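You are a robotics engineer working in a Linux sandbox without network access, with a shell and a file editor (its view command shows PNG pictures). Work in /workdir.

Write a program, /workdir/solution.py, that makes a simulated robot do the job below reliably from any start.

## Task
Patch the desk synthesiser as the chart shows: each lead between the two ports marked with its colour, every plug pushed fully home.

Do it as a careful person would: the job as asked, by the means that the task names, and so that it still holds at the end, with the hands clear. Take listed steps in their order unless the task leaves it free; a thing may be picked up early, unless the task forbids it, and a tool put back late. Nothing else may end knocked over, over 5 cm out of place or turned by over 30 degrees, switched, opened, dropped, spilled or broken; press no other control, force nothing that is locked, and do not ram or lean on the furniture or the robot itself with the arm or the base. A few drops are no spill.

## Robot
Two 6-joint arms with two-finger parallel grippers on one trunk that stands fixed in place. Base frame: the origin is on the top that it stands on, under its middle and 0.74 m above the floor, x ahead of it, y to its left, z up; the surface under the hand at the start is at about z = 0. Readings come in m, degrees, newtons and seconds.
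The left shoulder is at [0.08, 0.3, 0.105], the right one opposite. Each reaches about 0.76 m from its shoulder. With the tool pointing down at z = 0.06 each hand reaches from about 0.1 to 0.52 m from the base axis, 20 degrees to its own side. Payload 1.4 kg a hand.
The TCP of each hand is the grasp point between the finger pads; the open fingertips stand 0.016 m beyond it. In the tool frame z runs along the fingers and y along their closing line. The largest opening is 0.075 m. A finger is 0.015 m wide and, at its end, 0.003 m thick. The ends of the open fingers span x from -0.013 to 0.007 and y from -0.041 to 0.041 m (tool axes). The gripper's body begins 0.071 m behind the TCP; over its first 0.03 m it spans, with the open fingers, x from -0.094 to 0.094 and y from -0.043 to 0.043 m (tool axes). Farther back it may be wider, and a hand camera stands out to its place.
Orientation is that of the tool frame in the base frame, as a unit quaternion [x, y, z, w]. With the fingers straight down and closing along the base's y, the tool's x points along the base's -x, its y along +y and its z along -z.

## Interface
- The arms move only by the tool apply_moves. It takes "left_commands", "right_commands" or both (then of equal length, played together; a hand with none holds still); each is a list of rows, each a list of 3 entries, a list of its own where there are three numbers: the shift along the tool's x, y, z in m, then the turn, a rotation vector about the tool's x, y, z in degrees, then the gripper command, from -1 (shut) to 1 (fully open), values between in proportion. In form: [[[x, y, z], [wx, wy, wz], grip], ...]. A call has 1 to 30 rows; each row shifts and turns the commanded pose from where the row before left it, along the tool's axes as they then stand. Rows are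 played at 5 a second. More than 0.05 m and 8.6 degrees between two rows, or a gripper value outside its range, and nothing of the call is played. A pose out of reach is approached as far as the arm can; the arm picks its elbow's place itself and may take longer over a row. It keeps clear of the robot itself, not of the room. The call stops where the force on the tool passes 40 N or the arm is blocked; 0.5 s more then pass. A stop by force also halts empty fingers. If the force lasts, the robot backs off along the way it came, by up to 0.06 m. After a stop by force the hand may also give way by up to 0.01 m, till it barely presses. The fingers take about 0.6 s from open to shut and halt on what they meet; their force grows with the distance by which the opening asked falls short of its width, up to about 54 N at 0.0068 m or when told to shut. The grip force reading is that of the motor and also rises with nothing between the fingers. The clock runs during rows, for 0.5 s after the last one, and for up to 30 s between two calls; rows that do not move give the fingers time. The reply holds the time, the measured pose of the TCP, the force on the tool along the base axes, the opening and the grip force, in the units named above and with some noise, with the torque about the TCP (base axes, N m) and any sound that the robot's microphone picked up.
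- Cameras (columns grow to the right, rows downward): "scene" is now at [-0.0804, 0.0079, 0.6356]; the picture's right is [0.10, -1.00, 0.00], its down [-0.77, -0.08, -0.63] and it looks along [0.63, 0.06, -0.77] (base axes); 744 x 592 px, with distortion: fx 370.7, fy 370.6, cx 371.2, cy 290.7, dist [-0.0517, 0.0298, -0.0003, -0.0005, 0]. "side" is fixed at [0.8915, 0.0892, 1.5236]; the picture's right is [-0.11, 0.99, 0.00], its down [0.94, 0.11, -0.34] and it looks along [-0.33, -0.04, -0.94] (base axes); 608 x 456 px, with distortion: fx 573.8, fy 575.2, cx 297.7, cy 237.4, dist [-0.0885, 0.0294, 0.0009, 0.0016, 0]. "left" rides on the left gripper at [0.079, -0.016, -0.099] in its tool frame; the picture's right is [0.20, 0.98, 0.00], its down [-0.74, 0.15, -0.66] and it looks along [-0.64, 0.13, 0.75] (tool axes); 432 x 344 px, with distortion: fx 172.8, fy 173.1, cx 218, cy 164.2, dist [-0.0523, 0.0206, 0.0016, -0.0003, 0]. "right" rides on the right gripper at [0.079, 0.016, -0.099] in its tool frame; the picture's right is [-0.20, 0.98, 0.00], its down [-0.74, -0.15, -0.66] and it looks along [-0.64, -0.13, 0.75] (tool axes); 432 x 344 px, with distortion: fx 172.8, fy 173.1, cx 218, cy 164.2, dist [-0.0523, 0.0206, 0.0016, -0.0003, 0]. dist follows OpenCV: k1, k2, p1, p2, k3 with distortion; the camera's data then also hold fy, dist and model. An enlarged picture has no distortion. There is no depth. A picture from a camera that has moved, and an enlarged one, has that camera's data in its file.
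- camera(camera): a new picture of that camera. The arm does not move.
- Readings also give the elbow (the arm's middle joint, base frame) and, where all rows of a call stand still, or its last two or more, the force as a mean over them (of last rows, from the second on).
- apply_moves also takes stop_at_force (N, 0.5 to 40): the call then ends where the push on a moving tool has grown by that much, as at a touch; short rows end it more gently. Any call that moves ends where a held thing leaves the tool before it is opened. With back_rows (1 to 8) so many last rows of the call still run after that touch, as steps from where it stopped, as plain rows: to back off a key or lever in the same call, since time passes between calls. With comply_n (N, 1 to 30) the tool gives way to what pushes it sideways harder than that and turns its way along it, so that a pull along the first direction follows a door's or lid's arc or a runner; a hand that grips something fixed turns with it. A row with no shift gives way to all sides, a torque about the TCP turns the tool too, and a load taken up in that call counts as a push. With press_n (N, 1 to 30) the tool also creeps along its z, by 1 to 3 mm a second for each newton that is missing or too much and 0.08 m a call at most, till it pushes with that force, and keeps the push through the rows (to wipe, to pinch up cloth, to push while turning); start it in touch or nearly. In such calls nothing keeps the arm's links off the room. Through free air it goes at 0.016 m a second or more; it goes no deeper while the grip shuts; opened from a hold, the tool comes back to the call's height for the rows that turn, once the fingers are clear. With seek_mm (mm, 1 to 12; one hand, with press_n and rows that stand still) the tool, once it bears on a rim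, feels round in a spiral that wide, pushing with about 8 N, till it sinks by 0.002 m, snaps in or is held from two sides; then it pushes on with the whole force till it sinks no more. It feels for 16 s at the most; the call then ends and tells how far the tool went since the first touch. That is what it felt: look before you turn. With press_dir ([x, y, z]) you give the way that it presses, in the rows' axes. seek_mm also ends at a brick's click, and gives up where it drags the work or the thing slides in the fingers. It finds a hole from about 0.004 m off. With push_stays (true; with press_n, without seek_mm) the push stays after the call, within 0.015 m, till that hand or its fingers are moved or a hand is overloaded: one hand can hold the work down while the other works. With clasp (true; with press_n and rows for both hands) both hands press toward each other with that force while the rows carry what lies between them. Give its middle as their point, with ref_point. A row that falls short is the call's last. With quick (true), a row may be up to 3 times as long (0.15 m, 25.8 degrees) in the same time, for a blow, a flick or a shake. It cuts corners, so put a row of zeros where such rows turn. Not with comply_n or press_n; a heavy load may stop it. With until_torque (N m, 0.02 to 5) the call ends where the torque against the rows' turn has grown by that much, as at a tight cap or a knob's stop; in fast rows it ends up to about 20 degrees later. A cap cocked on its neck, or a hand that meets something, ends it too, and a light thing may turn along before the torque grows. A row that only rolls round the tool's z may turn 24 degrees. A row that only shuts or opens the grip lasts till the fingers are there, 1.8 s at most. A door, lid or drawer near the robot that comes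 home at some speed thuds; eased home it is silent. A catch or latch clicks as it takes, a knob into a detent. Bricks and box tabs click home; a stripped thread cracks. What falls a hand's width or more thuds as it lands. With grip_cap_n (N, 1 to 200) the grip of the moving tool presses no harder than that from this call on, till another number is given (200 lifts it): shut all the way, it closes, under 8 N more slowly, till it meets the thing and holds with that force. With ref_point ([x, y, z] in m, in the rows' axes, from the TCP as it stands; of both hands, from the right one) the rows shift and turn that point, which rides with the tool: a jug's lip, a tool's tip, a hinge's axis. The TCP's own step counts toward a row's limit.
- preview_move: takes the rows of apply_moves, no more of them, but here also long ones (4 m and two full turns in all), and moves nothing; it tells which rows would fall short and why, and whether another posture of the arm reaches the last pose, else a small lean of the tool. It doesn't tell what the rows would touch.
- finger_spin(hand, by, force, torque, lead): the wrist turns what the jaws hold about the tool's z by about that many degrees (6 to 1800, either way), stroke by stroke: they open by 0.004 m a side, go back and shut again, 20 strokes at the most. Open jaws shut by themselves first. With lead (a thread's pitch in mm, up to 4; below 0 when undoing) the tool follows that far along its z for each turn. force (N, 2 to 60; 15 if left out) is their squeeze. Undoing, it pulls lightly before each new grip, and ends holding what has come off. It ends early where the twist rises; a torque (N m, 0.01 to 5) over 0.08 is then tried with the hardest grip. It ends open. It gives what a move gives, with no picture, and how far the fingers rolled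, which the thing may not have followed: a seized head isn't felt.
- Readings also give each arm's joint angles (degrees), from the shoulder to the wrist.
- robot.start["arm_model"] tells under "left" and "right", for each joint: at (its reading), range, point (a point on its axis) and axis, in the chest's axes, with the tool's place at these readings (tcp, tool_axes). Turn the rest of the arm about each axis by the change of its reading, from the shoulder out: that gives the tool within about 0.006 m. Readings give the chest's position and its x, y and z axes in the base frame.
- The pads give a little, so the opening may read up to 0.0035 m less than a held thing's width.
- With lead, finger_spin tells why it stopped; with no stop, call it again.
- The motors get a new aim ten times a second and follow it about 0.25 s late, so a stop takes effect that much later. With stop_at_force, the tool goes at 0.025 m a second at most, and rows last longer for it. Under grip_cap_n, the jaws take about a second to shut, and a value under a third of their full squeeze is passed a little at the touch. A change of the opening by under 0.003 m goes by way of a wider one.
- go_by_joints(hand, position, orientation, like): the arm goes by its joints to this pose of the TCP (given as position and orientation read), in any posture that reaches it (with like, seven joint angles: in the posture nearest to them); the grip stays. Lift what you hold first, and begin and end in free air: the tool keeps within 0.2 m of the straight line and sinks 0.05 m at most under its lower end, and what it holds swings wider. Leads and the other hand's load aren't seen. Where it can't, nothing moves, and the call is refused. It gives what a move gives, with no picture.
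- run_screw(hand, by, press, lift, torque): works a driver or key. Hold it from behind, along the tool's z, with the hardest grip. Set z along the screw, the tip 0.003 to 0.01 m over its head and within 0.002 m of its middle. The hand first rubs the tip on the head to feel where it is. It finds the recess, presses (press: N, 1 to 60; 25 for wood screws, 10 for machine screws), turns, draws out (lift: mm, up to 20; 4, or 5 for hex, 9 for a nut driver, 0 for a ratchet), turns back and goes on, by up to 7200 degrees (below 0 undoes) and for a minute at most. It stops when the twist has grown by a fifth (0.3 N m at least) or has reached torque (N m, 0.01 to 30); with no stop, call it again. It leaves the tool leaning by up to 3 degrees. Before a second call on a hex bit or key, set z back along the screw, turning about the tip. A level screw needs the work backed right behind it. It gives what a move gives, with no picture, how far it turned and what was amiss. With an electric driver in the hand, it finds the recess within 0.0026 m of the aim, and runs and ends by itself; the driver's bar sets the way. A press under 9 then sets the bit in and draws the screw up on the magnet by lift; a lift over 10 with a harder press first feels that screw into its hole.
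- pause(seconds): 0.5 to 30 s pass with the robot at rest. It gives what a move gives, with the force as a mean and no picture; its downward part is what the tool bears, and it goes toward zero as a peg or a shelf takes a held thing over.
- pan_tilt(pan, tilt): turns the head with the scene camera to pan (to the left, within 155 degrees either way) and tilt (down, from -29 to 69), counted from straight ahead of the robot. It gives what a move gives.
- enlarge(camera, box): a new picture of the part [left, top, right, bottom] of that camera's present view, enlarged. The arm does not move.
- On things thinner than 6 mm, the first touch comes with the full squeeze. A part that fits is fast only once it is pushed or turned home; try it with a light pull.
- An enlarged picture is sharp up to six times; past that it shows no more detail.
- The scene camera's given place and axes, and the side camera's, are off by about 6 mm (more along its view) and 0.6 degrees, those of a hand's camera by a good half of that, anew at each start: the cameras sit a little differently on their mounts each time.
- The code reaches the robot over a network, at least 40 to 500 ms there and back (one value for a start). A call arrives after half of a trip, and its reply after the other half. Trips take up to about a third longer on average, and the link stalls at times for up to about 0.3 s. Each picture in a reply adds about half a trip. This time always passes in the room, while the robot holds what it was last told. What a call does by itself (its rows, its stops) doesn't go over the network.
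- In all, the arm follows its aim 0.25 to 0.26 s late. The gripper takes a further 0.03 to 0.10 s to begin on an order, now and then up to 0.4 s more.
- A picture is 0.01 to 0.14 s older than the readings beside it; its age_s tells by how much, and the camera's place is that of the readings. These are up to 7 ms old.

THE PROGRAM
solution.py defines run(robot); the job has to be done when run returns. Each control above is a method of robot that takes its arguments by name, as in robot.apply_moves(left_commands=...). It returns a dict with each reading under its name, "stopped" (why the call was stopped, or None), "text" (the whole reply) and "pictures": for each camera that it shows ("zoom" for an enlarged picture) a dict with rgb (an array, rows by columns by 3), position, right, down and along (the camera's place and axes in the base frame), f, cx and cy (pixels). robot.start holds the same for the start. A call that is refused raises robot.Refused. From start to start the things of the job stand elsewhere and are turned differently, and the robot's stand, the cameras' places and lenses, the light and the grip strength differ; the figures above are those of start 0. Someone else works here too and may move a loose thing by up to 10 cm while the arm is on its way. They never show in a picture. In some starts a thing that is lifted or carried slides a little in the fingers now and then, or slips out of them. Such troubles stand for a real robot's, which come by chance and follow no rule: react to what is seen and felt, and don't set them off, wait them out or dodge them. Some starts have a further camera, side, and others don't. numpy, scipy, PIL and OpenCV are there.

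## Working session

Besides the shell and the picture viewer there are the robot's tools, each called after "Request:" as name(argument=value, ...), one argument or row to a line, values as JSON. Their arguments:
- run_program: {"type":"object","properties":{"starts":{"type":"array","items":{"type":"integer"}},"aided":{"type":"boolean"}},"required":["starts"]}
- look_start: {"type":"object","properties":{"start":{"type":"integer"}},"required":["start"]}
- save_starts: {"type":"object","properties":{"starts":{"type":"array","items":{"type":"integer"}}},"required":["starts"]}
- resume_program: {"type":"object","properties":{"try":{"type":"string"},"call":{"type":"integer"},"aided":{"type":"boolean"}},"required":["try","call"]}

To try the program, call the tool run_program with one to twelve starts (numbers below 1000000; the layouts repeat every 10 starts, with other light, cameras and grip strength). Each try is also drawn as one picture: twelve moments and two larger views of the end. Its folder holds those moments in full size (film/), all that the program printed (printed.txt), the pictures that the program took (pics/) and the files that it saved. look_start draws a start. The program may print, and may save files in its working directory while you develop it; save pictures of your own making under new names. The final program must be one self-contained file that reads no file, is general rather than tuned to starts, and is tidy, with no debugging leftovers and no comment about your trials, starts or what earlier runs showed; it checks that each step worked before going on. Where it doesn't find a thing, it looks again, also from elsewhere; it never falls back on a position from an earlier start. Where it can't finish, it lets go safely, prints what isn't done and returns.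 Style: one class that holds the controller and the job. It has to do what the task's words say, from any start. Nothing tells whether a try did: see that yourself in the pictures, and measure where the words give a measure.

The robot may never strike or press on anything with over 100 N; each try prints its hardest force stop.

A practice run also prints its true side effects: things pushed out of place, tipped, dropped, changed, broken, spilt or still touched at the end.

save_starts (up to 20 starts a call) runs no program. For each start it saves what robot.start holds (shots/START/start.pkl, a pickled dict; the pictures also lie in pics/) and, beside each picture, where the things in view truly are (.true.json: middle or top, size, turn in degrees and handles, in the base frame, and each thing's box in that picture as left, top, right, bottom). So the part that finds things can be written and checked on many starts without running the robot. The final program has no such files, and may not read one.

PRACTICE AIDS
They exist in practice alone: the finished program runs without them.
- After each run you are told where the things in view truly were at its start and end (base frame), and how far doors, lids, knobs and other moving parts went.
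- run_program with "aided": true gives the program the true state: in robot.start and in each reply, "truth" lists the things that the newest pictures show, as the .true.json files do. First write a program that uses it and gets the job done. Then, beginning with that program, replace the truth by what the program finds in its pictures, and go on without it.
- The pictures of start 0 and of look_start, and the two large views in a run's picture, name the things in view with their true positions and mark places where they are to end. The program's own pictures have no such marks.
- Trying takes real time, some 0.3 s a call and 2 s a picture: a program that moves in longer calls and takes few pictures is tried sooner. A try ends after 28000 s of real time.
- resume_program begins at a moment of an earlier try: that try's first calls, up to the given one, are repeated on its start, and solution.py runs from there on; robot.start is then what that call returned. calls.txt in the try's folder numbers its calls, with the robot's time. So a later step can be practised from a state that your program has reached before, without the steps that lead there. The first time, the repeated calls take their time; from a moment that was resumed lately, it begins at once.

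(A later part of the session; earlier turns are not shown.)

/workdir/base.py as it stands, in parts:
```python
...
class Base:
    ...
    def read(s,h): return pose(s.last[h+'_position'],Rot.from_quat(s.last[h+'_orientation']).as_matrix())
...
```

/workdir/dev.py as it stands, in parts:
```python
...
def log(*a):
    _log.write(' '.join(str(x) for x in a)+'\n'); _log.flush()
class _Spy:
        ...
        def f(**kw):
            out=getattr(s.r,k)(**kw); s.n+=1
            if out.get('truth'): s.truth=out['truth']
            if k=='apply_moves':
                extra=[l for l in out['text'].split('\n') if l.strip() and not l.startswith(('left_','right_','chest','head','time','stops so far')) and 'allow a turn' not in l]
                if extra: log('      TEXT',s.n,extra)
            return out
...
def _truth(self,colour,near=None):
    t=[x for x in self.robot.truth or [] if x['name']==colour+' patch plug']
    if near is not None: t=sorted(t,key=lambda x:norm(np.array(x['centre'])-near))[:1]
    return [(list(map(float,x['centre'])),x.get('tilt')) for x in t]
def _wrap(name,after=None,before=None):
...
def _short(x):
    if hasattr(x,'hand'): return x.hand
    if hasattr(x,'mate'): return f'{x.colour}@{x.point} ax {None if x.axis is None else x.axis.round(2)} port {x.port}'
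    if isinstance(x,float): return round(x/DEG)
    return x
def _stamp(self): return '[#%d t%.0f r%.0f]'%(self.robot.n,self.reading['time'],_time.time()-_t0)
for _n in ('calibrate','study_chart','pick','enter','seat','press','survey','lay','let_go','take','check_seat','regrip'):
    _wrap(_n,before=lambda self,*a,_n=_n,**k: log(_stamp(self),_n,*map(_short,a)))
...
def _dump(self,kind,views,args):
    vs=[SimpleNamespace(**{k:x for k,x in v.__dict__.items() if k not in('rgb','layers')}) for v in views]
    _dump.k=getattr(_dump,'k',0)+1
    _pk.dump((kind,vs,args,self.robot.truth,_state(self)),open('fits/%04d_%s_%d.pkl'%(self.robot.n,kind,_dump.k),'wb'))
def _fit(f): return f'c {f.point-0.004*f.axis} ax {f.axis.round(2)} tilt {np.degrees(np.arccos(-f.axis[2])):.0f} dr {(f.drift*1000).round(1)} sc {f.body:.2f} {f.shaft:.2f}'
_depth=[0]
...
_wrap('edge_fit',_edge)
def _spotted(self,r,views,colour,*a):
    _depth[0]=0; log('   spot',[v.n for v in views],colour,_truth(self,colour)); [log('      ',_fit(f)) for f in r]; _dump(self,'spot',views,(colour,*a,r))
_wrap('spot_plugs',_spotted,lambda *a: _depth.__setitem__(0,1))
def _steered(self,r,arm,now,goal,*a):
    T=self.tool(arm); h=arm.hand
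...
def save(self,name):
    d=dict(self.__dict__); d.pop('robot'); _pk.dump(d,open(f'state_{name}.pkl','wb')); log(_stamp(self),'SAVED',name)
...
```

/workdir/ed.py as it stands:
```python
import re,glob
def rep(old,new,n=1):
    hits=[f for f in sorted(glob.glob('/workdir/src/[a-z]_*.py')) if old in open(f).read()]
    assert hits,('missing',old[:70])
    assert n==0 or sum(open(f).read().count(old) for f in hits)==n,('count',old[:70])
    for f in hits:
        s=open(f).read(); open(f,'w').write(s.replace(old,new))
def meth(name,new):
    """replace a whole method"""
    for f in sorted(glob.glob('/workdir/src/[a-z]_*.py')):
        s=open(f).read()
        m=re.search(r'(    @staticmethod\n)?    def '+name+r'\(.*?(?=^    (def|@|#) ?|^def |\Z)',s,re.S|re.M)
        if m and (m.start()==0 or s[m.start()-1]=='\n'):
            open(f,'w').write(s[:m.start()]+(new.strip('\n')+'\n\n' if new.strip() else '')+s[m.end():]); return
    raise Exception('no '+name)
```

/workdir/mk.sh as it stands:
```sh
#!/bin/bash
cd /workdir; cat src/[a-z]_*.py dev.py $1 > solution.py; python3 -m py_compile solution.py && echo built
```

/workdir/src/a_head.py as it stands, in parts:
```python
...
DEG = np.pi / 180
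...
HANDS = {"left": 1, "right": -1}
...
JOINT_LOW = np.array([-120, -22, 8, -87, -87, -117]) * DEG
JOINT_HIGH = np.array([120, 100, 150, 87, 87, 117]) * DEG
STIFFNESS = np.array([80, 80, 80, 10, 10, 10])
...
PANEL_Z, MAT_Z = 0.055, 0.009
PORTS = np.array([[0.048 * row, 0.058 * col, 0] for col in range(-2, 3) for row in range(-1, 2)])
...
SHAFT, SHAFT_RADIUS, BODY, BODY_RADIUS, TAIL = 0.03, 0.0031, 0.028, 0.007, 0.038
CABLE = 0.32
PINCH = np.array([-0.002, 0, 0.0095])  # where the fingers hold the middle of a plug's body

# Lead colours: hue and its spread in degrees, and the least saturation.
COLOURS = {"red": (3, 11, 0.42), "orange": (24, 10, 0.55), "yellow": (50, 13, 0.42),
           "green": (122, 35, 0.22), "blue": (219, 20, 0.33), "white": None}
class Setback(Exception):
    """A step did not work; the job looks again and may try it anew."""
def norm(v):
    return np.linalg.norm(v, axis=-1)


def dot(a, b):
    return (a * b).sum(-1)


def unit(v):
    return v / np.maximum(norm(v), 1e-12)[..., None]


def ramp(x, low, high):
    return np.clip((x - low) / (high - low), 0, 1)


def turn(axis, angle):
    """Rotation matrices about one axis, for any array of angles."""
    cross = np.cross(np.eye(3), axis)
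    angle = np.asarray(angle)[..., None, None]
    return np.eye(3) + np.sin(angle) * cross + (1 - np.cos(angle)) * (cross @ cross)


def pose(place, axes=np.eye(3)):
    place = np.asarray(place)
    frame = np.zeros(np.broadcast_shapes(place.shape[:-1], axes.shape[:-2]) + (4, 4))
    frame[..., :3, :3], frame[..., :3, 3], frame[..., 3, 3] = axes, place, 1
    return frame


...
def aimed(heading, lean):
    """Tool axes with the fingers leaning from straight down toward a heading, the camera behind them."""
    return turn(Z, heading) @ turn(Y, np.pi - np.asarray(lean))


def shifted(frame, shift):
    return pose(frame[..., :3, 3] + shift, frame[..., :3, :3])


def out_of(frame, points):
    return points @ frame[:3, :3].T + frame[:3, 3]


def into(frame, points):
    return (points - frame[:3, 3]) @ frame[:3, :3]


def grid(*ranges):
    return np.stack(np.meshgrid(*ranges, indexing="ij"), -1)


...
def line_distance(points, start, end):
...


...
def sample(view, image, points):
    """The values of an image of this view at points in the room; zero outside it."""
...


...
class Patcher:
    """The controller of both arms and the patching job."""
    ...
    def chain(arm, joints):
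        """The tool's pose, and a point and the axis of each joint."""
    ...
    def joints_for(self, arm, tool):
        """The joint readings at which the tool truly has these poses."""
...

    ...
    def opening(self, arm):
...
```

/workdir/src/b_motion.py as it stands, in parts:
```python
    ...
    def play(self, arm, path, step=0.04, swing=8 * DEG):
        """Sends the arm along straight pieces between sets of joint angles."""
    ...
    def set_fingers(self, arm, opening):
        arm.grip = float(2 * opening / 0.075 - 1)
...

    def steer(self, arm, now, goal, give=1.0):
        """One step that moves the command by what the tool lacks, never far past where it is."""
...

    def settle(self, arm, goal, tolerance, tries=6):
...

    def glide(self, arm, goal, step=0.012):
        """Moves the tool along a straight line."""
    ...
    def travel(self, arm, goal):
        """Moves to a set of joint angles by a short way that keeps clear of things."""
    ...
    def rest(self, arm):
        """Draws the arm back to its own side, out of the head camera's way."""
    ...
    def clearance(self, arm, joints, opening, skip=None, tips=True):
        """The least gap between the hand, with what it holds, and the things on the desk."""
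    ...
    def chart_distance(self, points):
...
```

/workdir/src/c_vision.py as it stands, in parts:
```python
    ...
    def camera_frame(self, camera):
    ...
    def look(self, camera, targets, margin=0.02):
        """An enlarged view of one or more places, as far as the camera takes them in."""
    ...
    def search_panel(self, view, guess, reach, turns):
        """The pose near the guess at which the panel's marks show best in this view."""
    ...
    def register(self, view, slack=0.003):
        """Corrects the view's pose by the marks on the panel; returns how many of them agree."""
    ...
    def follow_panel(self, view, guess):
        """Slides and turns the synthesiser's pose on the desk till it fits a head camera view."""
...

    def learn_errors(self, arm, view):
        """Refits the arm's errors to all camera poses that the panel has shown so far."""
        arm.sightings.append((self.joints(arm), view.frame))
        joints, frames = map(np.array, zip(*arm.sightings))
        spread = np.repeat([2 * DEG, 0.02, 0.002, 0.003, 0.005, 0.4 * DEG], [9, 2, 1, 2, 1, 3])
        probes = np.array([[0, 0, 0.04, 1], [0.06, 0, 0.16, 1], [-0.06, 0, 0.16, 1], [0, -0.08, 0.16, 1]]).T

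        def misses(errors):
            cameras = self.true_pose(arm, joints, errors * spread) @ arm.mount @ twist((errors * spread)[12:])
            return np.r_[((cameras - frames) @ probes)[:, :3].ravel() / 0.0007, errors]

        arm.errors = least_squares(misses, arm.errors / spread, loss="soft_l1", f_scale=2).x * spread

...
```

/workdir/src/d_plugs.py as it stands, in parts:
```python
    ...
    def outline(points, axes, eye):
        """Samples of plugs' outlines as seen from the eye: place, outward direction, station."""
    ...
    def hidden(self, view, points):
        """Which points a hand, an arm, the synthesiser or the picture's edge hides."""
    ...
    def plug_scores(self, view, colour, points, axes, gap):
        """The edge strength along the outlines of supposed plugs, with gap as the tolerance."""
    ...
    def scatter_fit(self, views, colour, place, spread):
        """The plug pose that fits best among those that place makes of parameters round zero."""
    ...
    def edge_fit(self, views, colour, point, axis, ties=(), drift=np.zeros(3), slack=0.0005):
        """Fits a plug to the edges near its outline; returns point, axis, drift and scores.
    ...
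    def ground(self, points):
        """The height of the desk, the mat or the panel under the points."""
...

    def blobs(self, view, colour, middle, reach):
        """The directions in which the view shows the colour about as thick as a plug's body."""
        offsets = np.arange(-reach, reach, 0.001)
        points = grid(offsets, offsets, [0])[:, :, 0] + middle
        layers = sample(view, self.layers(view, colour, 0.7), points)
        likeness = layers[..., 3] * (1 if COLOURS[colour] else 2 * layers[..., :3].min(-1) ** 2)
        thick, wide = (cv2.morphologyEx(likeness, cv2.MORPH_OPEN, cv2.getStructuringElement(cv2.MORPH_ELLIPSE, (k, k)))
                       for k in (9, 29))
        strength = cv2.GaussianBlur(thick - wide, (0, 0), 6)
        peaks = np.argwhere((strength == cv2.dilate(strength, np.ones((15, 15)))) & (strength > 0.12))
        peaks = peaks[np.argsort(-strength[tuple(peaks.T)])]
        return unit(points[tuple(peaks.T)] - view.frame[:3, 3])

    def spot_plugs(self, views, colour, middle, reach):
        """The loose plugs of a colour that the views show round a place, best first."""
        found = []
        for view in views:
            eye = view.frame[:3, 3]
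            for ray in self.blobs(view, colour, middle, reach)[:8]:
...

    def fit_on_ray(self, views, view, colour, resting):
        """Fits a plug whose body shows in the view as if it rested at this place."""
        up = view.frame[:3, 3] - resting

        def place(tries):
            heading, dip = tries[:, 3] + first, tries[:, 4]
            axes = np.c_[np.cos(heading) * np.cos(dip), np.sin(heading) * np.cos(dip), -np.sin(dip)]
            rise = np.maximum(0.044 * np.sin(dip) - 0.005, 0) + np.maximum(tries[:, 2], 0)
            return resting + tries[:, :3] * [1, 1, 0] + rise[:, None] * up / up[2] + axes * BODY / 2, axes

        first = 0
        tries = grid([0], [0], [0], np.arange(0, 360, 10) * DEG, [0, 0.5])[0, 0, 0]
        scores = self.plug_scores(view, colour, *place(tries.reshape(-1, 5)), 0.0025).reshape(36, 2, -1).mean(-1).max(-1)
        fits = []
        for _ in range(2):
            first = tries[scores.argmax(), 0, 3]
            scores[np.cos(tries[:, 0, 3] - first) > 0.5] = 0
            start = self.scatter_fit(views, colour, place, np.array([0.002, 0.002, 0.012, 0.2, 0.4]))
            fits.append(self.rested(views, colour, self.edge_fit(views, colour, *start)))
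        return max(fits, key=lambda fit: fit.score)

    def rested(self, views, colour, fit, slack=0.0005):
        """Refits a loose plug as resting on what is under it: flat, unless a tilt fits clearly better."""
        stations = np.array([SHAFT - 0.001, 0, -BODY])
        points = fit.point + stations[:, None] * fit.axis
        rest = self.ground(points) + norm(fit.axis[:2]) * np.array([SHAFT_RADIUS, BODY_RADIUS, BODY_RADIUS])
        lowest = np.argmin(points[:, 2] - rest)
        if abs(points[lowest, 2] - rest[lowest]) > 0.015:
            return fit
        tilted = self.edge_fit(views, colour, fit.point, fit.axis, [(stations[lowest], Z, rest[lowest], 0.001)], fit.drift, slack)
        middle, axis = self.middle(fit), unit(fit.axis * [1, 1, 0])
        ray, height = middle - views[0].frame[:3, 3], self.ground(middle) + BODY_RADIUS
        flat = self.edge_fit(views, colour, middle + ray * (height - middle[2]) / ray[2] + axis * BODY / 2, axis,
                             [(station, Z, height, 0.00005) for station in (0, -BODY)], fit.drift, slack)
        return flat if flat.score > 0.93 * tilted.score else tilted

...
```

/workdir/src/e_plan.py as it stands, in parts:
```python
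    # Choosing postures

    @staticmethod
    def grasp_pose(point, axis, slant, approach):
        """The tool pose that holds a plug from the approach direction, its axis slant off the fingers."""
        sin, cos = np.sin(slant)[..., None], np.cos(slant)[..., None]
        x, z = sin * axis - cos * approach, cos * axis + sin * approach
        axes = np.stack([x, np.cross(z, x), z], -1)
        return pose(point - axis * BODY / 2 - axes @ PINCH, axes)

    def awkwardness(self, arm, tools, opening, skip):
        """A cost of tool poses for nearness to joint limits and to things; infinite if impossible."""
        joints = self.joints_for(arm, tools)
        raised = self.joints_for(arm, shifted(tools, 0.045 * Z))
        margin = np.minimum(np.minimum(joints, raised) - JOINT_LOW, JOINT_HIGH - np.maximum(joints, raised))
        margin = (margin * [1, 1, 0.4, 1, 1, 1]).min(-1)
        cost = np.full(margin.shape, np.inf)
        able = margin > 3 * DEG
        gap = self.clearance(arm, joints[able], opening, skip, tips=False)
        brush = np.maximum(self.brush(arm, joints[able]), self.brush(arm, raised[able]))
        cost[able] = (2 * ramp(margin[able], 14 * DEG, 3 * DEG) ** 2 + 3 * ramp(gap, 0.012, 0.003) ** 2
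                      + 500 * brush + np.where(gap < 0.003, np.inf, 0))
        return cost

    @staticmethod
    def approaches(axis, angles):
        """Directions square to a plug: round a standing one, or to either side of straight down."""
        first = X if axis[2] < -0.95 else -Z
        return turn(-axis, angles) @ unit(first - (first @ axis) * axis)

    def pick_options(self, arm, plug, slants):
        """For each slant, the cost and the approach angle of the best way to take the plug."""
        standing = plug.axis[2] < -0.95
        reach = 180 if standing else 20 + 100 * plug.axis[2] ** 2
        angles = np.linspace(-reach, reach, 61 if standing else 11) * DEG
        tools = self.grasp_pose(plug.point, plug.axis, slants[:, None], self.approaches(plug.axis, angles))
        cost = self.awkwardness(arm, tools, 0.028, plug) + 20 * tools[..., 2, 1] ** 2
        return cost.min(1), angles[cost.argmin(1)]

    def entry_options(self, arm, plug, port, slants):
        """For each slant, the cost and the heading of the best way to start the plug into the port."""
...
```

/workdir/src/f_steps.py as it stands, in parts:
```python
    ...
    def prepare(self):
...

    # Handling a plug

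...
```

```bash
cd /workdir && cat $(ls -d runs/* | tail -1)/log.txt | cut -c1-250
```

```text
      reg 1 8 [-0.6  0.7  1.8]
      fit [1, 2] c [0.4341 0.1001 0.0778] ax [-0.01 -0.01 -1.  ] tilt 1 dr [-0.  -0.  -0.1] sc 0.60 0.76 [([0.456, 0.091, 0.078], 0)]
F 4 depth 11.2 tau [0.   1.63 1.3  0.32 0.41 0.  ] moved [-0.2  0.2 -0.9] lag [-0.1  1.6  0.6  2.2  2.7  0. ] [-3.0, 0.1, 2.3] [-0.08, 0.01, 0.0] [0.0089 0.     0.0229]
      reg 4 8 [-0.5  0.4  1.9]
      fit [4, 5] c [0.4341 0.1    0.0771] ax [-0. -0. -1.] tilt 0 dr [-0.   0.  -0.1] sc 0.61 0.68 [([0.456, 0.091, 0.077], 0)]
F 8 depth 11.9 tau [0.   3.26 2.59 0.65 0.82 0.  ] moved [ 0.2  1.2 -7.2] lag [ 0.   2.2  1.4  4.2  4.2 -0.2] [1.4, -1.3, 7.7] [-0.06, 0.07, 0.03] [ 0.0089 -0.      0.023 ]
      reg 7 0 [0. 0. 0.]
      fit [7, 8] c [0.435  0.1001 0.0681] ax [-0.02  0.01 -1.  ] tilt 1 dr [-0.2 -0.  -0.4] sc 0.61 0.39 [([0.456, 0.091, 0.07], 1)]
F 12 depth 20.9 tau [ 0.    4.89  3.88  1.    1.24 -0.01] moved [ -2.   -0.5 -10.3] lag [ 0.3  2.9  2.3  6.1  6.5 -0.2] [1.0, -1.3, 8.6] [-0.25, 0.07, 0.0] [0.0081 0.0003 0.0236]
      reg 10 0 [0. 0. 0.]
      fit [10, 11] c [0.4331 0.1002 0.0616] ax [-0.03  0.01 -1.  ] tilt 2 dr [0.4 0.1 0. ] sc 0.50 0.00 [([0.456, 0.091, 0.061], 0)]
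      TEXT 12 ['heard: snap']
F 16 depth 27.4 tau [0.   6.49 5.08 1.3  1.66 0.02] moved [-0.9 -0.3 -3.6] lag [0.2 4.8 3.6 6.8 9.1 0.1] [-0.1, -1.3, 16.2] [-0.18, 0.13, 0.0] [0.0053 0.0005 0.0209]
      reg 13 0 [0. 0. 0.]
      fit [13, 14] c [0.4315 0.1004 0.053 ] ax [-0.02  0.02 -1.  ] tilt 2 dr [ 0.  0. -0.] sc 0.54 0.00 [([0.456, 0.091, 0.059], 0)]
F 20 depth 36.0 tau [0.   8.07 6.29 1.61 2.08 0.05] moved [-2.1  1.  -3.4] lag [ 0.3  6.4  4.3  8.  11.1  0.4] [-1.0, 0.3, 21.0] [-0.12, 0.22, 0.03] [ 0.0099 -0.      0.0232]
      reg 16 0 [0. 0. 0.]
      fit [16, 17] c [0.4293 0.1019 0.0499] ax [-0.06  0.18 -0.98] tilt 11 dr [0.1 0.  0. ] sc 0.47 0.00 [([0.456, 0.092, 0.059], 0)]
F 24 depth 38.5 tau [0.   9.39 7.24 2.   2.65 0.13] moved [ 0.2  0.1 -8. ] lag [ 0.4  6.8  5.1 10.  14.6  0.5] [-0.4, -0.3, 24.9] [0.17, 0.29, 0.13] [ 0.0104 -0.0001  0.0219]
      reg 19 0 [0. 0. 0.]
      fit [19, 20] c [0.4282 0.1082 0.0405] ax [-0.08  0.39 -0.92] tilt 23 dr [ 0. -0. -0.] sc 0.34 0.00 [([0.456, 0.092, 0.059], 1)]
      TEXT 21 ['stopped in row 9 (left hand): the force on the tool passed its limit at 41 N (the readings are from after the stop); the commanded pose is now the measured one']
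Traceback (most recent call last):
  File "solution.py", line 1051, in run
    P.play(arm,[q+tau/STIFFNESS],0.005,2*DEG)
    ~~~~~~^^^^^^^^^^^^^^^^^^^^^^^^^^^^^^^^^^^
  File "solution.py", line 238, in play
    self.send(arm, rows[first:first + 30])
    ~~~~~~~~~^^^^^^^^^^^^^^^^^^^^^^^^^^^^^
  File "solution.py", line 249, in send
    raise Setback(f"the {arm.hand} arm fell short: {stopped or 'out of reach'}")
<run_path>.Setback: the left arm fell short: stopped in row 9 (left hand): the force on the tool passed its limit at 41 N (the readings are from after the stop); the commanded pose is now the measured one
```

```bash
cd /workdir && cat > p1.py <<'EOF'
from ed import *
rep('''        middle, axis = self.middle(fit), unit(fit.axis * [1, 1, 0])
        ray, height = middle - views[0].frame[:3, 3], self.ground(middle) + BODY_RADIUS
        flat = self.edge_fit(views, colour, middle + ray * (height - middle[2]) / ray[2] + axis * BODY / 2, axis,
''','''        rays, height = points - views[0].frame[:3, 3], self.ground(self.middle(fit)) + BODY_RADIUS
        points = points + rays * (height - points[:, 2:]) / rays[:, 2:]
        flat = self.edge_fit(views, colour, points[1], unit(points[0] - points[2]),
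''')
meth('blobs','''
    def blobs(self, view, colour, middle, reach):
        """Where things of the colour and as thick as a plug's body would rest, with their strength."""
        offsets = np.arange(-reach, reach, 0.001)
        points = grid(offsets, offsets, [0])[:, :, 0] + middle
        layers = sample(view, self.layers(view, colour, 0.7), points)
        likeness = layers[..., 3] * (1 if COLOURS[colour] else 2 * layers[..., :3].min(-1) ** 2)
        thick, wide = (cv2.morphologyEx(likeness, cv2.MORPH_OPEN, cv2.getStructuringElement(cv2.MORPH_ELLIPSE, (k, k)))
                       for k in (9, 29))
        strength = cv2.GaussianBlur(thick - wide, (0, 0), 6)
        peaks = (strength == cv2.dilate(strength, np.ones((15, 15)))) & (strength > 0.1)
        eye = view.frame[:3, 3]
        rays = (points[peaks] - eye)[:, None]
        sight = eye + rays * (np.arange(0.07, 0.006, -0.001)[:, None] - eye[2]) / rays[..., 2:]
        resting = sight[np.arange(len(rays)), np.argmax(sight[..., 2] < self.ground(sight) + BODY_RADIUS + 0.0005, 1)]
        able = ~self.hidden(view, resting) & (resting[:, 0] < 0.68) & (self.chart_distance(resting) > 0.02)
        return [(weight, place, view) for weight, place in zip(strength[peaks][able], resting[able])]
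''')
meth('spot_plugs','''
    def spot_plugs(self, colour, blobs, count):
        """Takes a close look at the strongest blobs, till so many loose plugs have shown."""
        standing = [plug for plug in self.plugs if plug.colour == colour and plug.port is not None]
        found = []
        for _, resting, wide in sorted(blobs, key=lambda blob: -blob[0])[:8]:
            if sum(fit.score > 0.55 for fit in found) >= count:
                break
            if any(line_distance(self.middle(each), wide.frame[:3, 3], resting) < 0.012 for each in found + standing):
                continue
            view = self.look(wide.camera, resting, 0.065)
            fit = self.fit_on_ray(view, colour, resting)
            if fit.score > 0.42 and all(norm(self.middle(fit) - self.middle(each)) > 0.012 for each in found + standing):
                found.append(fit)
        return sorted(found, key=lambda fit: -fit.score)[:count]
''')
rep("def fit_on_ray(self, views, view, colour, resting):","def fit_on_ray(self, view, colour, resting):")
rep('''            start = self.scatter_fit(views, colour, place, np.array([0.002, 0.002, 0.012, 0.2, 0.4]))
            fits.append(self.rested(views, colour, self.edge_fit(views, colour, *start)))
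''','''            start = self.scatter_fit([view], colour, place, np.array([0.002, 0.002, 0.012, 0.2, 0.4]))
            fits.append(self.rested([view], colour, self.edge_fit([view], colour, *start)))
''')
rep('''PINCH = np.array([-0.002, 0, 0.0095])  # where the fingers hold the middle of a plug's body
''','''PINCH = np.array([-0.001, 0, 0.0105])  # where the fingers hold the middle of a plug's body

# Angles between the fingers and a held plug; the first ones let it be stood in a port.
SLANTS = np.array([28, 34, 40, 46, 50, 53, 56, 60, 65, 71, 80, 90, 105, 120, -60, -75, -90, -105, -120]) * DEG
STANDS = (SLANTS > 0) & (SLANTS < 75 * DEG)
''')
open('src/e_plan.py','w').write('''
    # Choosing postures

    @staticmethod
    def grasp_pose(point, axis, slant, approach):
        """The tool pose that holds a plug from the approach direction, its axis slant off the fingers."""
        sin, cos = np.sin(slant)[..., None], np.cos(slant)[..., None]
        x, z = sin * axis - cos * np.sign(sin) * approach, cos * axis + abs(sin) * approach
        axes = np.stack([x, np.cross(z, x), z], -1)
        return pose(point - axis * BODY / 2 - axes @ PINCH, axes)

    @staticmethod
    def approaches(axis, angles):
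        """Directions square to a plug: round a standing one, or to either side of straight down."""
        first = X if axis[2] < -0.95 else -Z
        return turn(-axis, angles) @ unit(first - (first @ axis) * axis)

    def awkwardness(self, arm, tools, skip):
        """A cost of tool poses for nearness to joint limits and to things; infinite if impossible."""
        joints = self.joints_for(arm, tools)
        raised = self.joints_for(arm, shifted(tools, 0.045 * Z))
        margin = np.minimum(np.minimum(joints, raised) - JOINT_LOW, JOINT_HIGH - np.maximum(joints, raised))
        margin = (margin * [1, 1, 0.4, 1, 1, 1]).min(-1)
        cost = np.full(margin.shape, np.inf)
        able = margin > 3 * DEG
        gap = self.clearance(arm, joints[able], 0.026, skip, tips=False)
        brush = np.maximum(self.brush(arm, joints[able]), self.brush(arm, raised[able]))
        cost[able] = (2 * ramp(margin[able], 14 * DEG, 3 * DEG) ** 2 + 3 * ramp(gap, 0.014, 0.003) ** 2
                      + 500 * brush + np.where(gap < 0.003, np.inf, 0))
        return cost

    def pick_options(self, arm, plug):
        """For each slant, the cost and the approach angle of the best way to take the plug."""
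        standing = plug.axis[2] < -0.95
        reach = 180 if standing else 20 + 100 * plug.axis[2] ** 2
        angles = np.linspace(-reach, reach, 73 if standing else 11) * DEG
        tools = self.grasp_pose(plug.point, plug.axis, SLANTS[:, None], self.approaches(plug.axis, angles))
        cost = self.awkwardness(arm, tools, plug) + 20 * tools[..., 2, 1] ** 2
        return cost.min(1), angles[cost.argmin(1)]

    def entry_cost(self, arm, tools, plug, port):
        """The cost of tool poses at a port, where the head camera should see past the hand."""
        sight = unit((self.hole(port) - self.camera_frame("scene")[:3, 3])[:2])
        return self.awkwardness(arm, tools, plug) + 2 * (unit(tools[..., :2, 2]) @ sight) ** 2

    def entry_options(self, arm, plug, port):
        """For each slant, the cost of the best way to start the plug into the port."""
        tools = self.grasp_pose(self.hole(port) + 0.018 * Z, -Z, SLANTS[STANDS, None], self.approaches(-Z, HEADINGS))
        cost = np.full(len(SLANTS), np.inf)
        cost[STANDS] = self.entry_cost(arm, tools, plug, port).min(1) + 2 * abs(SLANTS[STANDS] - 36 * DEG)
        return cost

    def port_routes(self, plug, goal):
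        """Ways for a held plug to its port: straight, or by a free port where it is taken anew.

        Each has an arm, the next port and, for each slant of the grasp, the cost from there on.
        """
        free = set(range(len(PORTS))) - {each.port for each in self.plugs}
        table = {(hand, port): self.entry_options(arm, plug, port) for hand, arm in self.arms.items() for port in free}
        routes = []
        for (hand, port), cost in table.items():
            onward = 0 if port == goal else 3 + min((table[each, port] + table[each, goal]).min() for each in HANDS)
            if plug.mate.port is None or norm(self.hole(port) - plug.mate.point) < CABLE - 0.05 or port == goal:
                detour = 5 * norm(PORTS[port] - PORTS[goal])
                routes.append(SimpleNamespace(arm=self.arms[hand], port=port, cost=cost + onward + detour))
        return routes

    def lay_places(self, plug):
        """Points and axes for the plug to lie at, on free ground and with its tail toward its other end."""
        around, far, skew = grid(HEADINGS[::3], [0.17, 0.21, 0.25, 0.29], np.array([-60, -30, 0, 30, 60]) * DEG).reshape(-1, 3).T
        anchor = plug.point if plug.mate.point is None else plug.mate.point - TAIL * plug.mate.axis
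        points, axes = anchor + far[:, None] * (turn(Z, around) @ X), turn(Z, around + skew) @ X
        bed = points[:, None] + np.linspace(-0.05, 0.04, 5)[:, None] * axes[:, None]
        heights = self.ground(bed[:, :, None] + 0.02 * np.array([X, -X, Y, -Y]))
        points[:, 2] = heights.max((1, 2)) + BODY_RADIUS
        able = (np.ptp(heights, axis=(1, 2)) == 0) & (points[:, 2] < PANEL_Z)
        able &= (into(self.mat, bed)[..., 0].max(1) < 0.13) & (self.chart_distance(points) > 0.05) & (points[:, 0] > 0.24)
        for other in self.plugs:
            if other is not plug and other.point is not None:
                able &= norm((bed - other.point)[..., :2]).min(1) > 0.045
        return points[able], axes[able], abs(skew[able])

    def lay_routes(self, plug, routes):
        """Ways to lay the plug down anew, so that it can then be taken along one of the routes."""
        points, axes, onward = self.lay_places(plug)
        tools = self.grasp_pose(points[:, None], axes[:, None], SLANTS, -Z)
        table = {hand: self.awkwardness(arm, tools, plug) for hand, arm in self.arms.items()}
        onward = 5 + onward + np.min([(table[route.arm.hand] + route.cost).min(1) for route in routes], 0)
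        return [SimpleNamespace(arm=arm, port=None, point=points[i], axis=axes[i], cost=table[hand][i] + onward[i])
                for hand, arm in self.arms.items() for i in np.flatnonzero(np.isfinite(onward))]

    def plan(self, plug, goal):
        """The cheapest way to take the plug and bring it to its port, or nearer to that."""
        taking = {hand: self.pick_options(arm, plug) for hand, arm in self.arms.items()}

        def costs(route):
            return route.cost + taking[route.arm.hand][0]

        routes = self.port_routes(plug, goal)
        if min(costs(route).min() for route in routes) > 5:
            routes += self.lay_routes(plug, routes)
        best = min(routes, key=lambda route: costs(route).min())
        choice = costs(best).argmin()
        best.total, best.slant, best.angle = costs(best)[choice], SLANTS[choice], taking[best.arm.hand][1][choice]
        return best
''')
rep('''STANDS = (SLANTS > 0) & (SLANTS < 75 * DEG)
''','''STANDS = (SLANTS > 0) & (SLANTS < 75 * DEG)
HEADINGS = np.arange(-180, 180, 5) * DEG
''')
rep('''    def learn_errors(self, arm, view):''','''    def track_panel(self):
        """Checks where the synthesiser stands now; returns the head camera's view of it."""
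        view = self.look("scene", self.synth[:3, 3], 0.13)
        if not self.follow_panel(view, self.synth):
            guess = self.search_panel(self.look("scene", self.synth[:3, 3], 0.25), self.synth, 0.13, np.arange(-30, 31, 2) * DEG)
            view = self.look("scene", guess[:3, 3], 0.13)
            if not self.follow_panel(view, guess):
                raise Setback("the synthesiser's ports do not show")
        for plug in self.plugs:
            if plug.port is not None:
                plug.point = np.append(self.hole(plug.port)[:2], plug.point[2])
        return view

    def hole(self, port):
        return out_of(self.synth, PORTS[port])

    def learn_errors(self, arm, view):''')
s=open('src/f_steps.py').read()
s=s[:s.index('    # Handling a plug')]
s+='''    # Finding the leads

    def survey(self, colours):
        """Finds the loose plugs of these leads with the head camera."""
        middles = [np.array([0.42, y, MAT_Z + BODY_RADIUS]) for y in (-0.42, 0, 0.42)]
        views = [self.look("scene", middle, 0.24) for middle in middles]
        for colour in colours:
            loose = [plug for plug in self.plugs if plug.colour == colour and plug.port is None]
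            blobs = [blob for view, middle in zip(views, middles) for blob in self.blobs(view, colour, middle, 0.3)]
            for plug, fit in itertools.zip_longest(loose, self.spot_plugs(colour, blobs, len(loose))):
                plug.point, plug.axis = (fit.point, fit.axis) if fit else (None, None)

    def close_views(self, arm, target, radius=0.05):
        return [self.look(camera, target, radius) for camera in (arm.hand, "scene")]

    def refit(self, views, plug):
        """Fits a loose plug anew in close views, near where it was thought to be."""
        def place(tries):
            axes = unit(axis + tries[:, 3:])
            return middle + tries[:, :3] + axes * BODY / 2, axes

        middle, axis, middles = self.middle(plug), plug.axis, []
        for view, spread in zip(views, ((0.005, 0.15), (0.003, 0.04))):
            point, axis = self.scatter_fit([view], plug.colour, place, np.repeat(spread, 3))
            middle = point - axis * BODY / 2
            middles.append(middle)
        fit = self.edge_fit(views, plug.colour, point, axis, (), middles[0] - middle, 0.002)
        return self.rested(views, plug.colour, fit, 0.002)

    def gauge(self, plug):
        """How far the plug's shoulder stands above its port, and how well it shows there."""
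        view = self.look("scene", self.hole(plug.port) + 0.02 * Z, 0.08)
        self.register(view)
        heights = np.arange(-0.002, SHAFT, 0.00025)
        points = self.hole(plug.port) + heights[:, None] * Z
        places, _, station = self.outline(points, -Z, view.frame[:3, 3])
        scores = self.plug_scores(view, plug.colour, points, -Z, 0.0007)[:, station < 0].mean(1)
        return heights[scores.argmax()], scores.max()

    # Handling a plug

    def close_on(self, arm, plug, goal):
        """Brings the open fingers down round the plug and shuts them."""
        self.glide(arm, shifted(goal, 0.014 * Z))
        self.steer(arm, self.tool(arm), shifted(goal, 0.008 * Z))
        self.settle(arm, goal, 0.0012, 3)
        self.clench(arm, plug)

    def clench(self, arm, plug):
        self.set_fingers(arm, 0)
        if not 0.0105 < self.opening(arm) < 0.015:
            raise Setback(f"the {plug.colour} plug is not between the fingers")
        arm.held = plug

    def take(self, plug, goal):
        """Looks at the plug from close by and lifts it; returns the plan for it."""
        drift, arm = 0, None
        for _ in range(4):
            plan = self.plan(plug, goal)
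            if np.isinf(plan.total):
                raise Setback(f"a {plug.colour} plug lies where no hand can take it")
            grasp = self.grasp_pose(plug.point + drift, plug.axis, plan.slant, self.approaches(plug.axis, plan.angle))
            above = self.joints_for(plan.arm, shifted(grasp, 0.04 * Z))
            if arm is plan.arm and abs(above - self.joints(arm)).max() < 12 * DEG:
                break
            if arm and arm is not plan.arm:
                self.withdraw(arm)
            arm = plan.arm
            arm.grip = -0.25
            self.travel(arm, above)
            views = self.close_views(arm, plug.point)
            if plug.port is None:
                fit = self.refit(views, plug)
                if fit.score < 0.35:
                    raise Setback(f"a {plug.colour} plug is no longer where it was")
                plug.point, plug.axis, drift = fit.point, fit.axis, fit.drift
            else:
                self.register(views[0])
                drift = out_of(self.camera_frame(arm.hand), into(views[0].frame, plug.point)) - plug.point
        else:
            raise Setback(f"a {plug.colour} plug does not show clearly")
        self.close_on(arm, plug, grasp)
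        arm.grasp = SimpleNamespace(point=into(self.tool(arm), plug.point + drift) * [1, 0, 1], axis=plug.axis @ grasp[:3, :3])
        plug.port = None
        self.glide(arm, shifted(self.tool(arm), 0.05 * Z))
        self.sight_held(arm)
        return plan

    def sight_held(self, arm, hole=None):
        """Measures how the plug sits in the fingers; near a hole, also the tool's error there."""
        tool, grasp, slack = self.tool(arm), arm.grasp, 0.0005
        if hole is None:
            views = [self.look(arm.hand, out_of(tool, grasp.point), 0.05)]
        else:
            views = self.close_views(arm, hole + 0.015 * Z, 0.06)
            if self.register(views[0]) < 4:
                slack = 0.002
        fix = views[0].frame @ np.linalg.inv(self.camera_frame(arm.hand))
        tool = fix @ tool

        def place(tries):
            axes = turn(Y, tries[:, 3]) @ grasp.axis
            return out_of(tool, self.middle(grasp) + tries[:, :3] + axes * BODY / 2), axes @ tool[:3, :3].T

        across = tool[:3, 1]
        ties = [(station, across, across @ tool[:3, 3], 2 * slack) for station in (0, -BODY)]
        start = self.scatter_fit(views, arm.held.colour, place, np.array([0.002, 0.0007, 0.002, 0.06]))
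        fit = self.edge_fit(views, arm.held.colour, *start, ties, slack=slack)
        if fit.score < 0.3:
            raise Setback(f"the {arm.held.colour} plug does not show in the fingers")
        arm.grasp = SimpleNamespace(point=into(tool, fit.point + fit.drift), axis=fit.axis @ tool[:3, :3])
        return shifted(fix, -fit.drift)

    def upright(self, arm, tip, heading):
        """The tool pose that stands the held plug upright with its tip at a place."""
        grasp = arm.grasp
        axes = aimed(heading, np.arctan2(grasp.axis[0], grasp.axis[2])) @ turn(unit(np.cross(grasp.axis, Y)), -grasp.axis[1])
        return pose(tip - axes @ (grasp.point + SHAFT * grasp.axis), axes)

    def tip(self, arm):
        return out_of(self.tool(arm), arm.grasp.point + SHAFT * arm.grasp.axis)

    def enter(self, arm, port):
        """Steers the held plug's tip into the port; returns the hole as the arm reckons it, and the heading."""
        plug = arm.held
        cost = self.entry_cost(arm, self.upright(arm, self.hole(port) - 0.009 * Z, HEADINGS), plug, port)
        if np.isinf(cost.min()):
            raise Setback(f"the {plug.colour} plug sits too askew in the fingers")
        heading = HEADINGS[cost.argmin()]
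        self.travel(arm, self.joints_for(arm, self.upright(arm, self.hole(port) + 0.05 * Z, heading)))
        self.track_panel()
        hole = self.hole(port)
        for _ in range(4):
            self.glide(arm, self.upright(arm, hole + 0.019 * Z, heading))
            for height in (0.009, 0.005):
                hole = into(self.sight_held(arm, self.hole(port)), self.hole(port))
                self.settle(arm, self.upright(arm, hole + height * Z, heading), 0.0015, 2)
            for height in (0.004, 0.003, 0.002, 0.002):
                if norm((self.tip(arm) - hole)[:2]) > 0.0008:
                    self.steer(arm, self.tool(arm), self.upright(arm, hole + height * Z, heading))
            for depth in (0.001, 0.005, 0.008, 0.008):
                if hole[2] - self.tip(arm)[2] < 0.005:
                    self.steer(arm, self.tool(arm), self.upright(arm, hole - depth * Z, heading))
            hole = into(self.sight_held(arm, self.hole(port)), self.hole(port))
            miss = self.tip(arm) - hole
            if miss[2] < -0.003 and norm(miss[:2]) < 0.002:
                plug.port, plug.point, plug.axis = port, self.hole(port) + (SHAFT + miss[2]) * Z, -Z
                return hole, heading
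            self.glide(arm, self.upright(arm, hole + 0.035 * Z, heading))
        raise Setback(f"the {plug.colour} plug does not go into its port")

    def bear(self, arm, goal, force):
        """Aims the soft joints so far past a pose that the plug presses down there with a force."""
        joints = self.joints_for(arm, goal)
        tool, points, axes = self.chain(arm, joints + arm.errors[:6])
        torques = dot(np.cross(out_of(tool, arm.grasp.point) - points, -force * Z), axes)
        self.play(arm, [np.clip(joints + torques / STIFFNESS, JOINT_LOW, JOINT_HIGH + 2 * DEG)], 0.005, 2 * DEG)

    def push(self, arm, hole, heading, deepest):
        """Pushes the entered plug on, to that depth or as far as the hand has room, or till it snaps home."""
        plug, depths = arm.held, np.linspace(0.008, deepest, 12)
        joints = self.joints_for(arm, self.upright(arm, hole - depths[:, None] * Z, heading))
        deepest = depths[np.argmax(np.r_[self.clearance(arm, joints, 0.014, plug, tips=False)[1:] < 0.004, True])]
        for force in np.arange(2, 23, 1.5):
            depth = hole[2] - self.tip(arm)[2]
            if plug.home or depth + 0.004 > deepest < SHAFT:
                break
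            self.bear(arm, self.upright(arm, hole - min(depth + 0.002, deepest) * Z, heading), force)
            plug.home = "snap" in self.reading["text"]
        plug.point = self.hole(plug.port) + (0 if plug.home else max(SHAFT - depth, 0)) * Z
        self.bear(arm, self.tool(arm), 0)

    def seat(self, arm, hole, heading):
        """Pushes the entered plug home, with a steeper hold if the hand's camera lacks room."""
        plug = arm.held
        self.push(arm, hole, heading, SHAFT)
        if plug.home:
            return
        point = out_of(self.tool(arm), arm.grasp.point)
        slants, skews = grid(SLANTS[:5], np.arange(-30, 31, 5) * DEG).reshape(-1, 2).T
        tools = self.grasp_pose(hole + 0.002 * Z, -Z, slants, self.approaches(-Z, heading + skews))
        best = np.argmin(self.awkwardness(arm, tools, plug) + 2 * abs(skews) - slants)
        goal = shifted(tools[best], (point - hole) * Z)
        self.set_fingers(arm, 0.021)
        arm.held = None
        self.glide(arm, shifted(goal, 0.003 * Z))
        self.settle(arm, goal, 0.0012, 3)
        self.clench(arm, plug)
        arm.grasp = SimpleNamespace(point=into(self.tool(arm), point), axis=-Z @ self.tool(arm)[:3, :3])
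        self.push(arm, np.append(point[:2], hole[2]), heading + skews[best], SHAFT)

    def lay(self, arm, point, axis):
        """Sets the held plug down flat."""
        slant = np.arctan2(arm.grasp.axis[0], arm.grasp.axis[2])
        goal = self.grasp_pose(point, axis, slant, -Z)
        self.travel(arm, self.joints_for(arm, shifted(goal, 0.04 * Z)))
        self.glide(arm, shifted(goal, 0.008 * Z))
        self.settle(arm, goal, 0.002, 3)
        arm.held.point, arm.held.axis = point, axis

    def let_go(self, arm):
        """Opens the fingers and draws them up and back, off the plug and its cable."""
        self.set_fingers(arm, 0.024)
        arm.held = None
        tool = self.tool(arm)
        self.glide(arm, shifted(tool, 0.03 * Z - 0.015 * tool[:3, 2]))
        self.glide(arm, shifted(tool, 0.05 * Z - 0.07 * tool[:3, 2]))

    def withdraw(self, arm):
        self.rest(arm)

    # The job

    def advance(self, colour):
        """Brings one more plug of the lead into its port, or a step nearer to it."""
        self.survey([colour])
        ends = [plug for plug in self.plugs if plug.colour == colour]
        goals = [port for port in self.wanted[colour] if all(plug.port != port for plug in ends)]
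        choices = [(plug, goal) for plug in ends if not plug.home and plug.point is not None for goal in goals]
        if not choices:
            raise Setback(f"a {colour} plug was not found")
        plug, goal = min(choices, key=lambda choice: self.plan(*choice).total + 10 * norm(choice[0].point - self.hole(choice[1])))
        plan = self.take(plug, goal)
        if plan.port is None:
            self.lay(plan.arm, plan.point, plan.axis)
        elif plan.port == goal:
            self.seat(plan.arm, *self.enter(plan.arm, goal))
        else:
            self.push(plan.arm, *self.enter(plan.arm, plan.port), 0.016)
        self.let_go(plan.arm)
        self.withdraw(plan.arm)
        if plug.port is not None:
            self.gauge(plug)
'''
open('src/f_steps.py','w').write(s)
s=open('dev.py').read()
s=s.replace("('calibrate','study_chart','pick','enter','seat','press','survey','lay','let_go','take','check_seat','regrip')","('calibrate','study_chart','enter','seat','push','survey','lay','let_go','take','advance')")
s=s.replace('''def _spotted(self,r,views,colour,*a):
    _depth[0]=0; log('   spot',[v.n for v in views],colour,_truth(self,colour)); [log('      ',_fit(f)) for f in r]; _dump(self,'spot',views,(colour,*a,r))
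_wrap('spot_plugs',_spotted,lambda *a: _depth.__setitem__(0,1))
''','''def _spotted(self,f,view,colour,resting):
    _depth[0]=0; log('      ray',view.n,colour,_fit(f),_truth(self,colour,f.point)); _dump(self,'ray',[view],(colour,resting,[f]))
_wrap('fit_on_ray',_spotted,lambda *a: _depth.__setitem__(0,1))
def _refitted(self,f,views,plug):
    _depth[0]=0; log('      refit',[v.n for v in views],_fit(f),_truth(self,plug.colour,f.point)); _dump(self,'refit',views,(plug,[f]))
_wrap('refit',_refitted,lambda *a: _depth.__setitem__(0,1))
_wrap('plan',lambda self,r,plug,goal: log('    plan',_short(plug),'goal',goal,'->',r.arm.hand,r.port,'slant %.0f angle %.0f cost %.1f'%(r.slant/DEG,r.angle/DEG,r.total),getattr(r,'point',''),getattr(r,'axis','')))
_wrap('gauge',lambda self,r,plug: log('    gauge',self.robot.n,plug.colour,plug.port,plug.home,'h %.1f sc %.2f'%(r[0]*1000,r[1]),_truth(self,plug.colour,plug.point)))
_wrap('bear',lambda self,r,arm,goal,F: log('        bear',self.robot.n,F,'tip',(1000*(self.tip(arm)-PANEL_Z*Z)).round(1),'F',self.reading[arm.hand+'_ft_force']))
_wrap('sight_held',lambda self,r,arm,*a: log('      held',(1000*self.middle(arm.grasp)).round(1),'slant %.1f skew %.1f'%(np.arctan2(arm.grasp.axis[0],arm.grasp.axis[2])/DEG,arm.grasp.axis[1]/DEG),'' if not a else ('miss',(1000*(out_of(r,self.tip(arm))-a[0])).round(1)),'q',(self.joints(arm)/DEG).round()))
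''')
open('dev.py','w').write(s)
EOF
python3 p1.py; cat > x1.py <<'EOF'
def run(robot):
  try:
    P=Patcher(_Spy(robot)); P.prepare()
    for a in P.arms.values(): log((a.errors[:9]/DEG).round(1),(a.errors[9:15]*1000).round(1),(a.errors[15:]/DEG).round(2))
    log('synth',P.synth[:3,3]); P.survey(list(COLOURS)); save(P,'prep')
  except Exception: log(_tb.format_exc())
EOF
./mk.sh x1.py
```

```text
built
```

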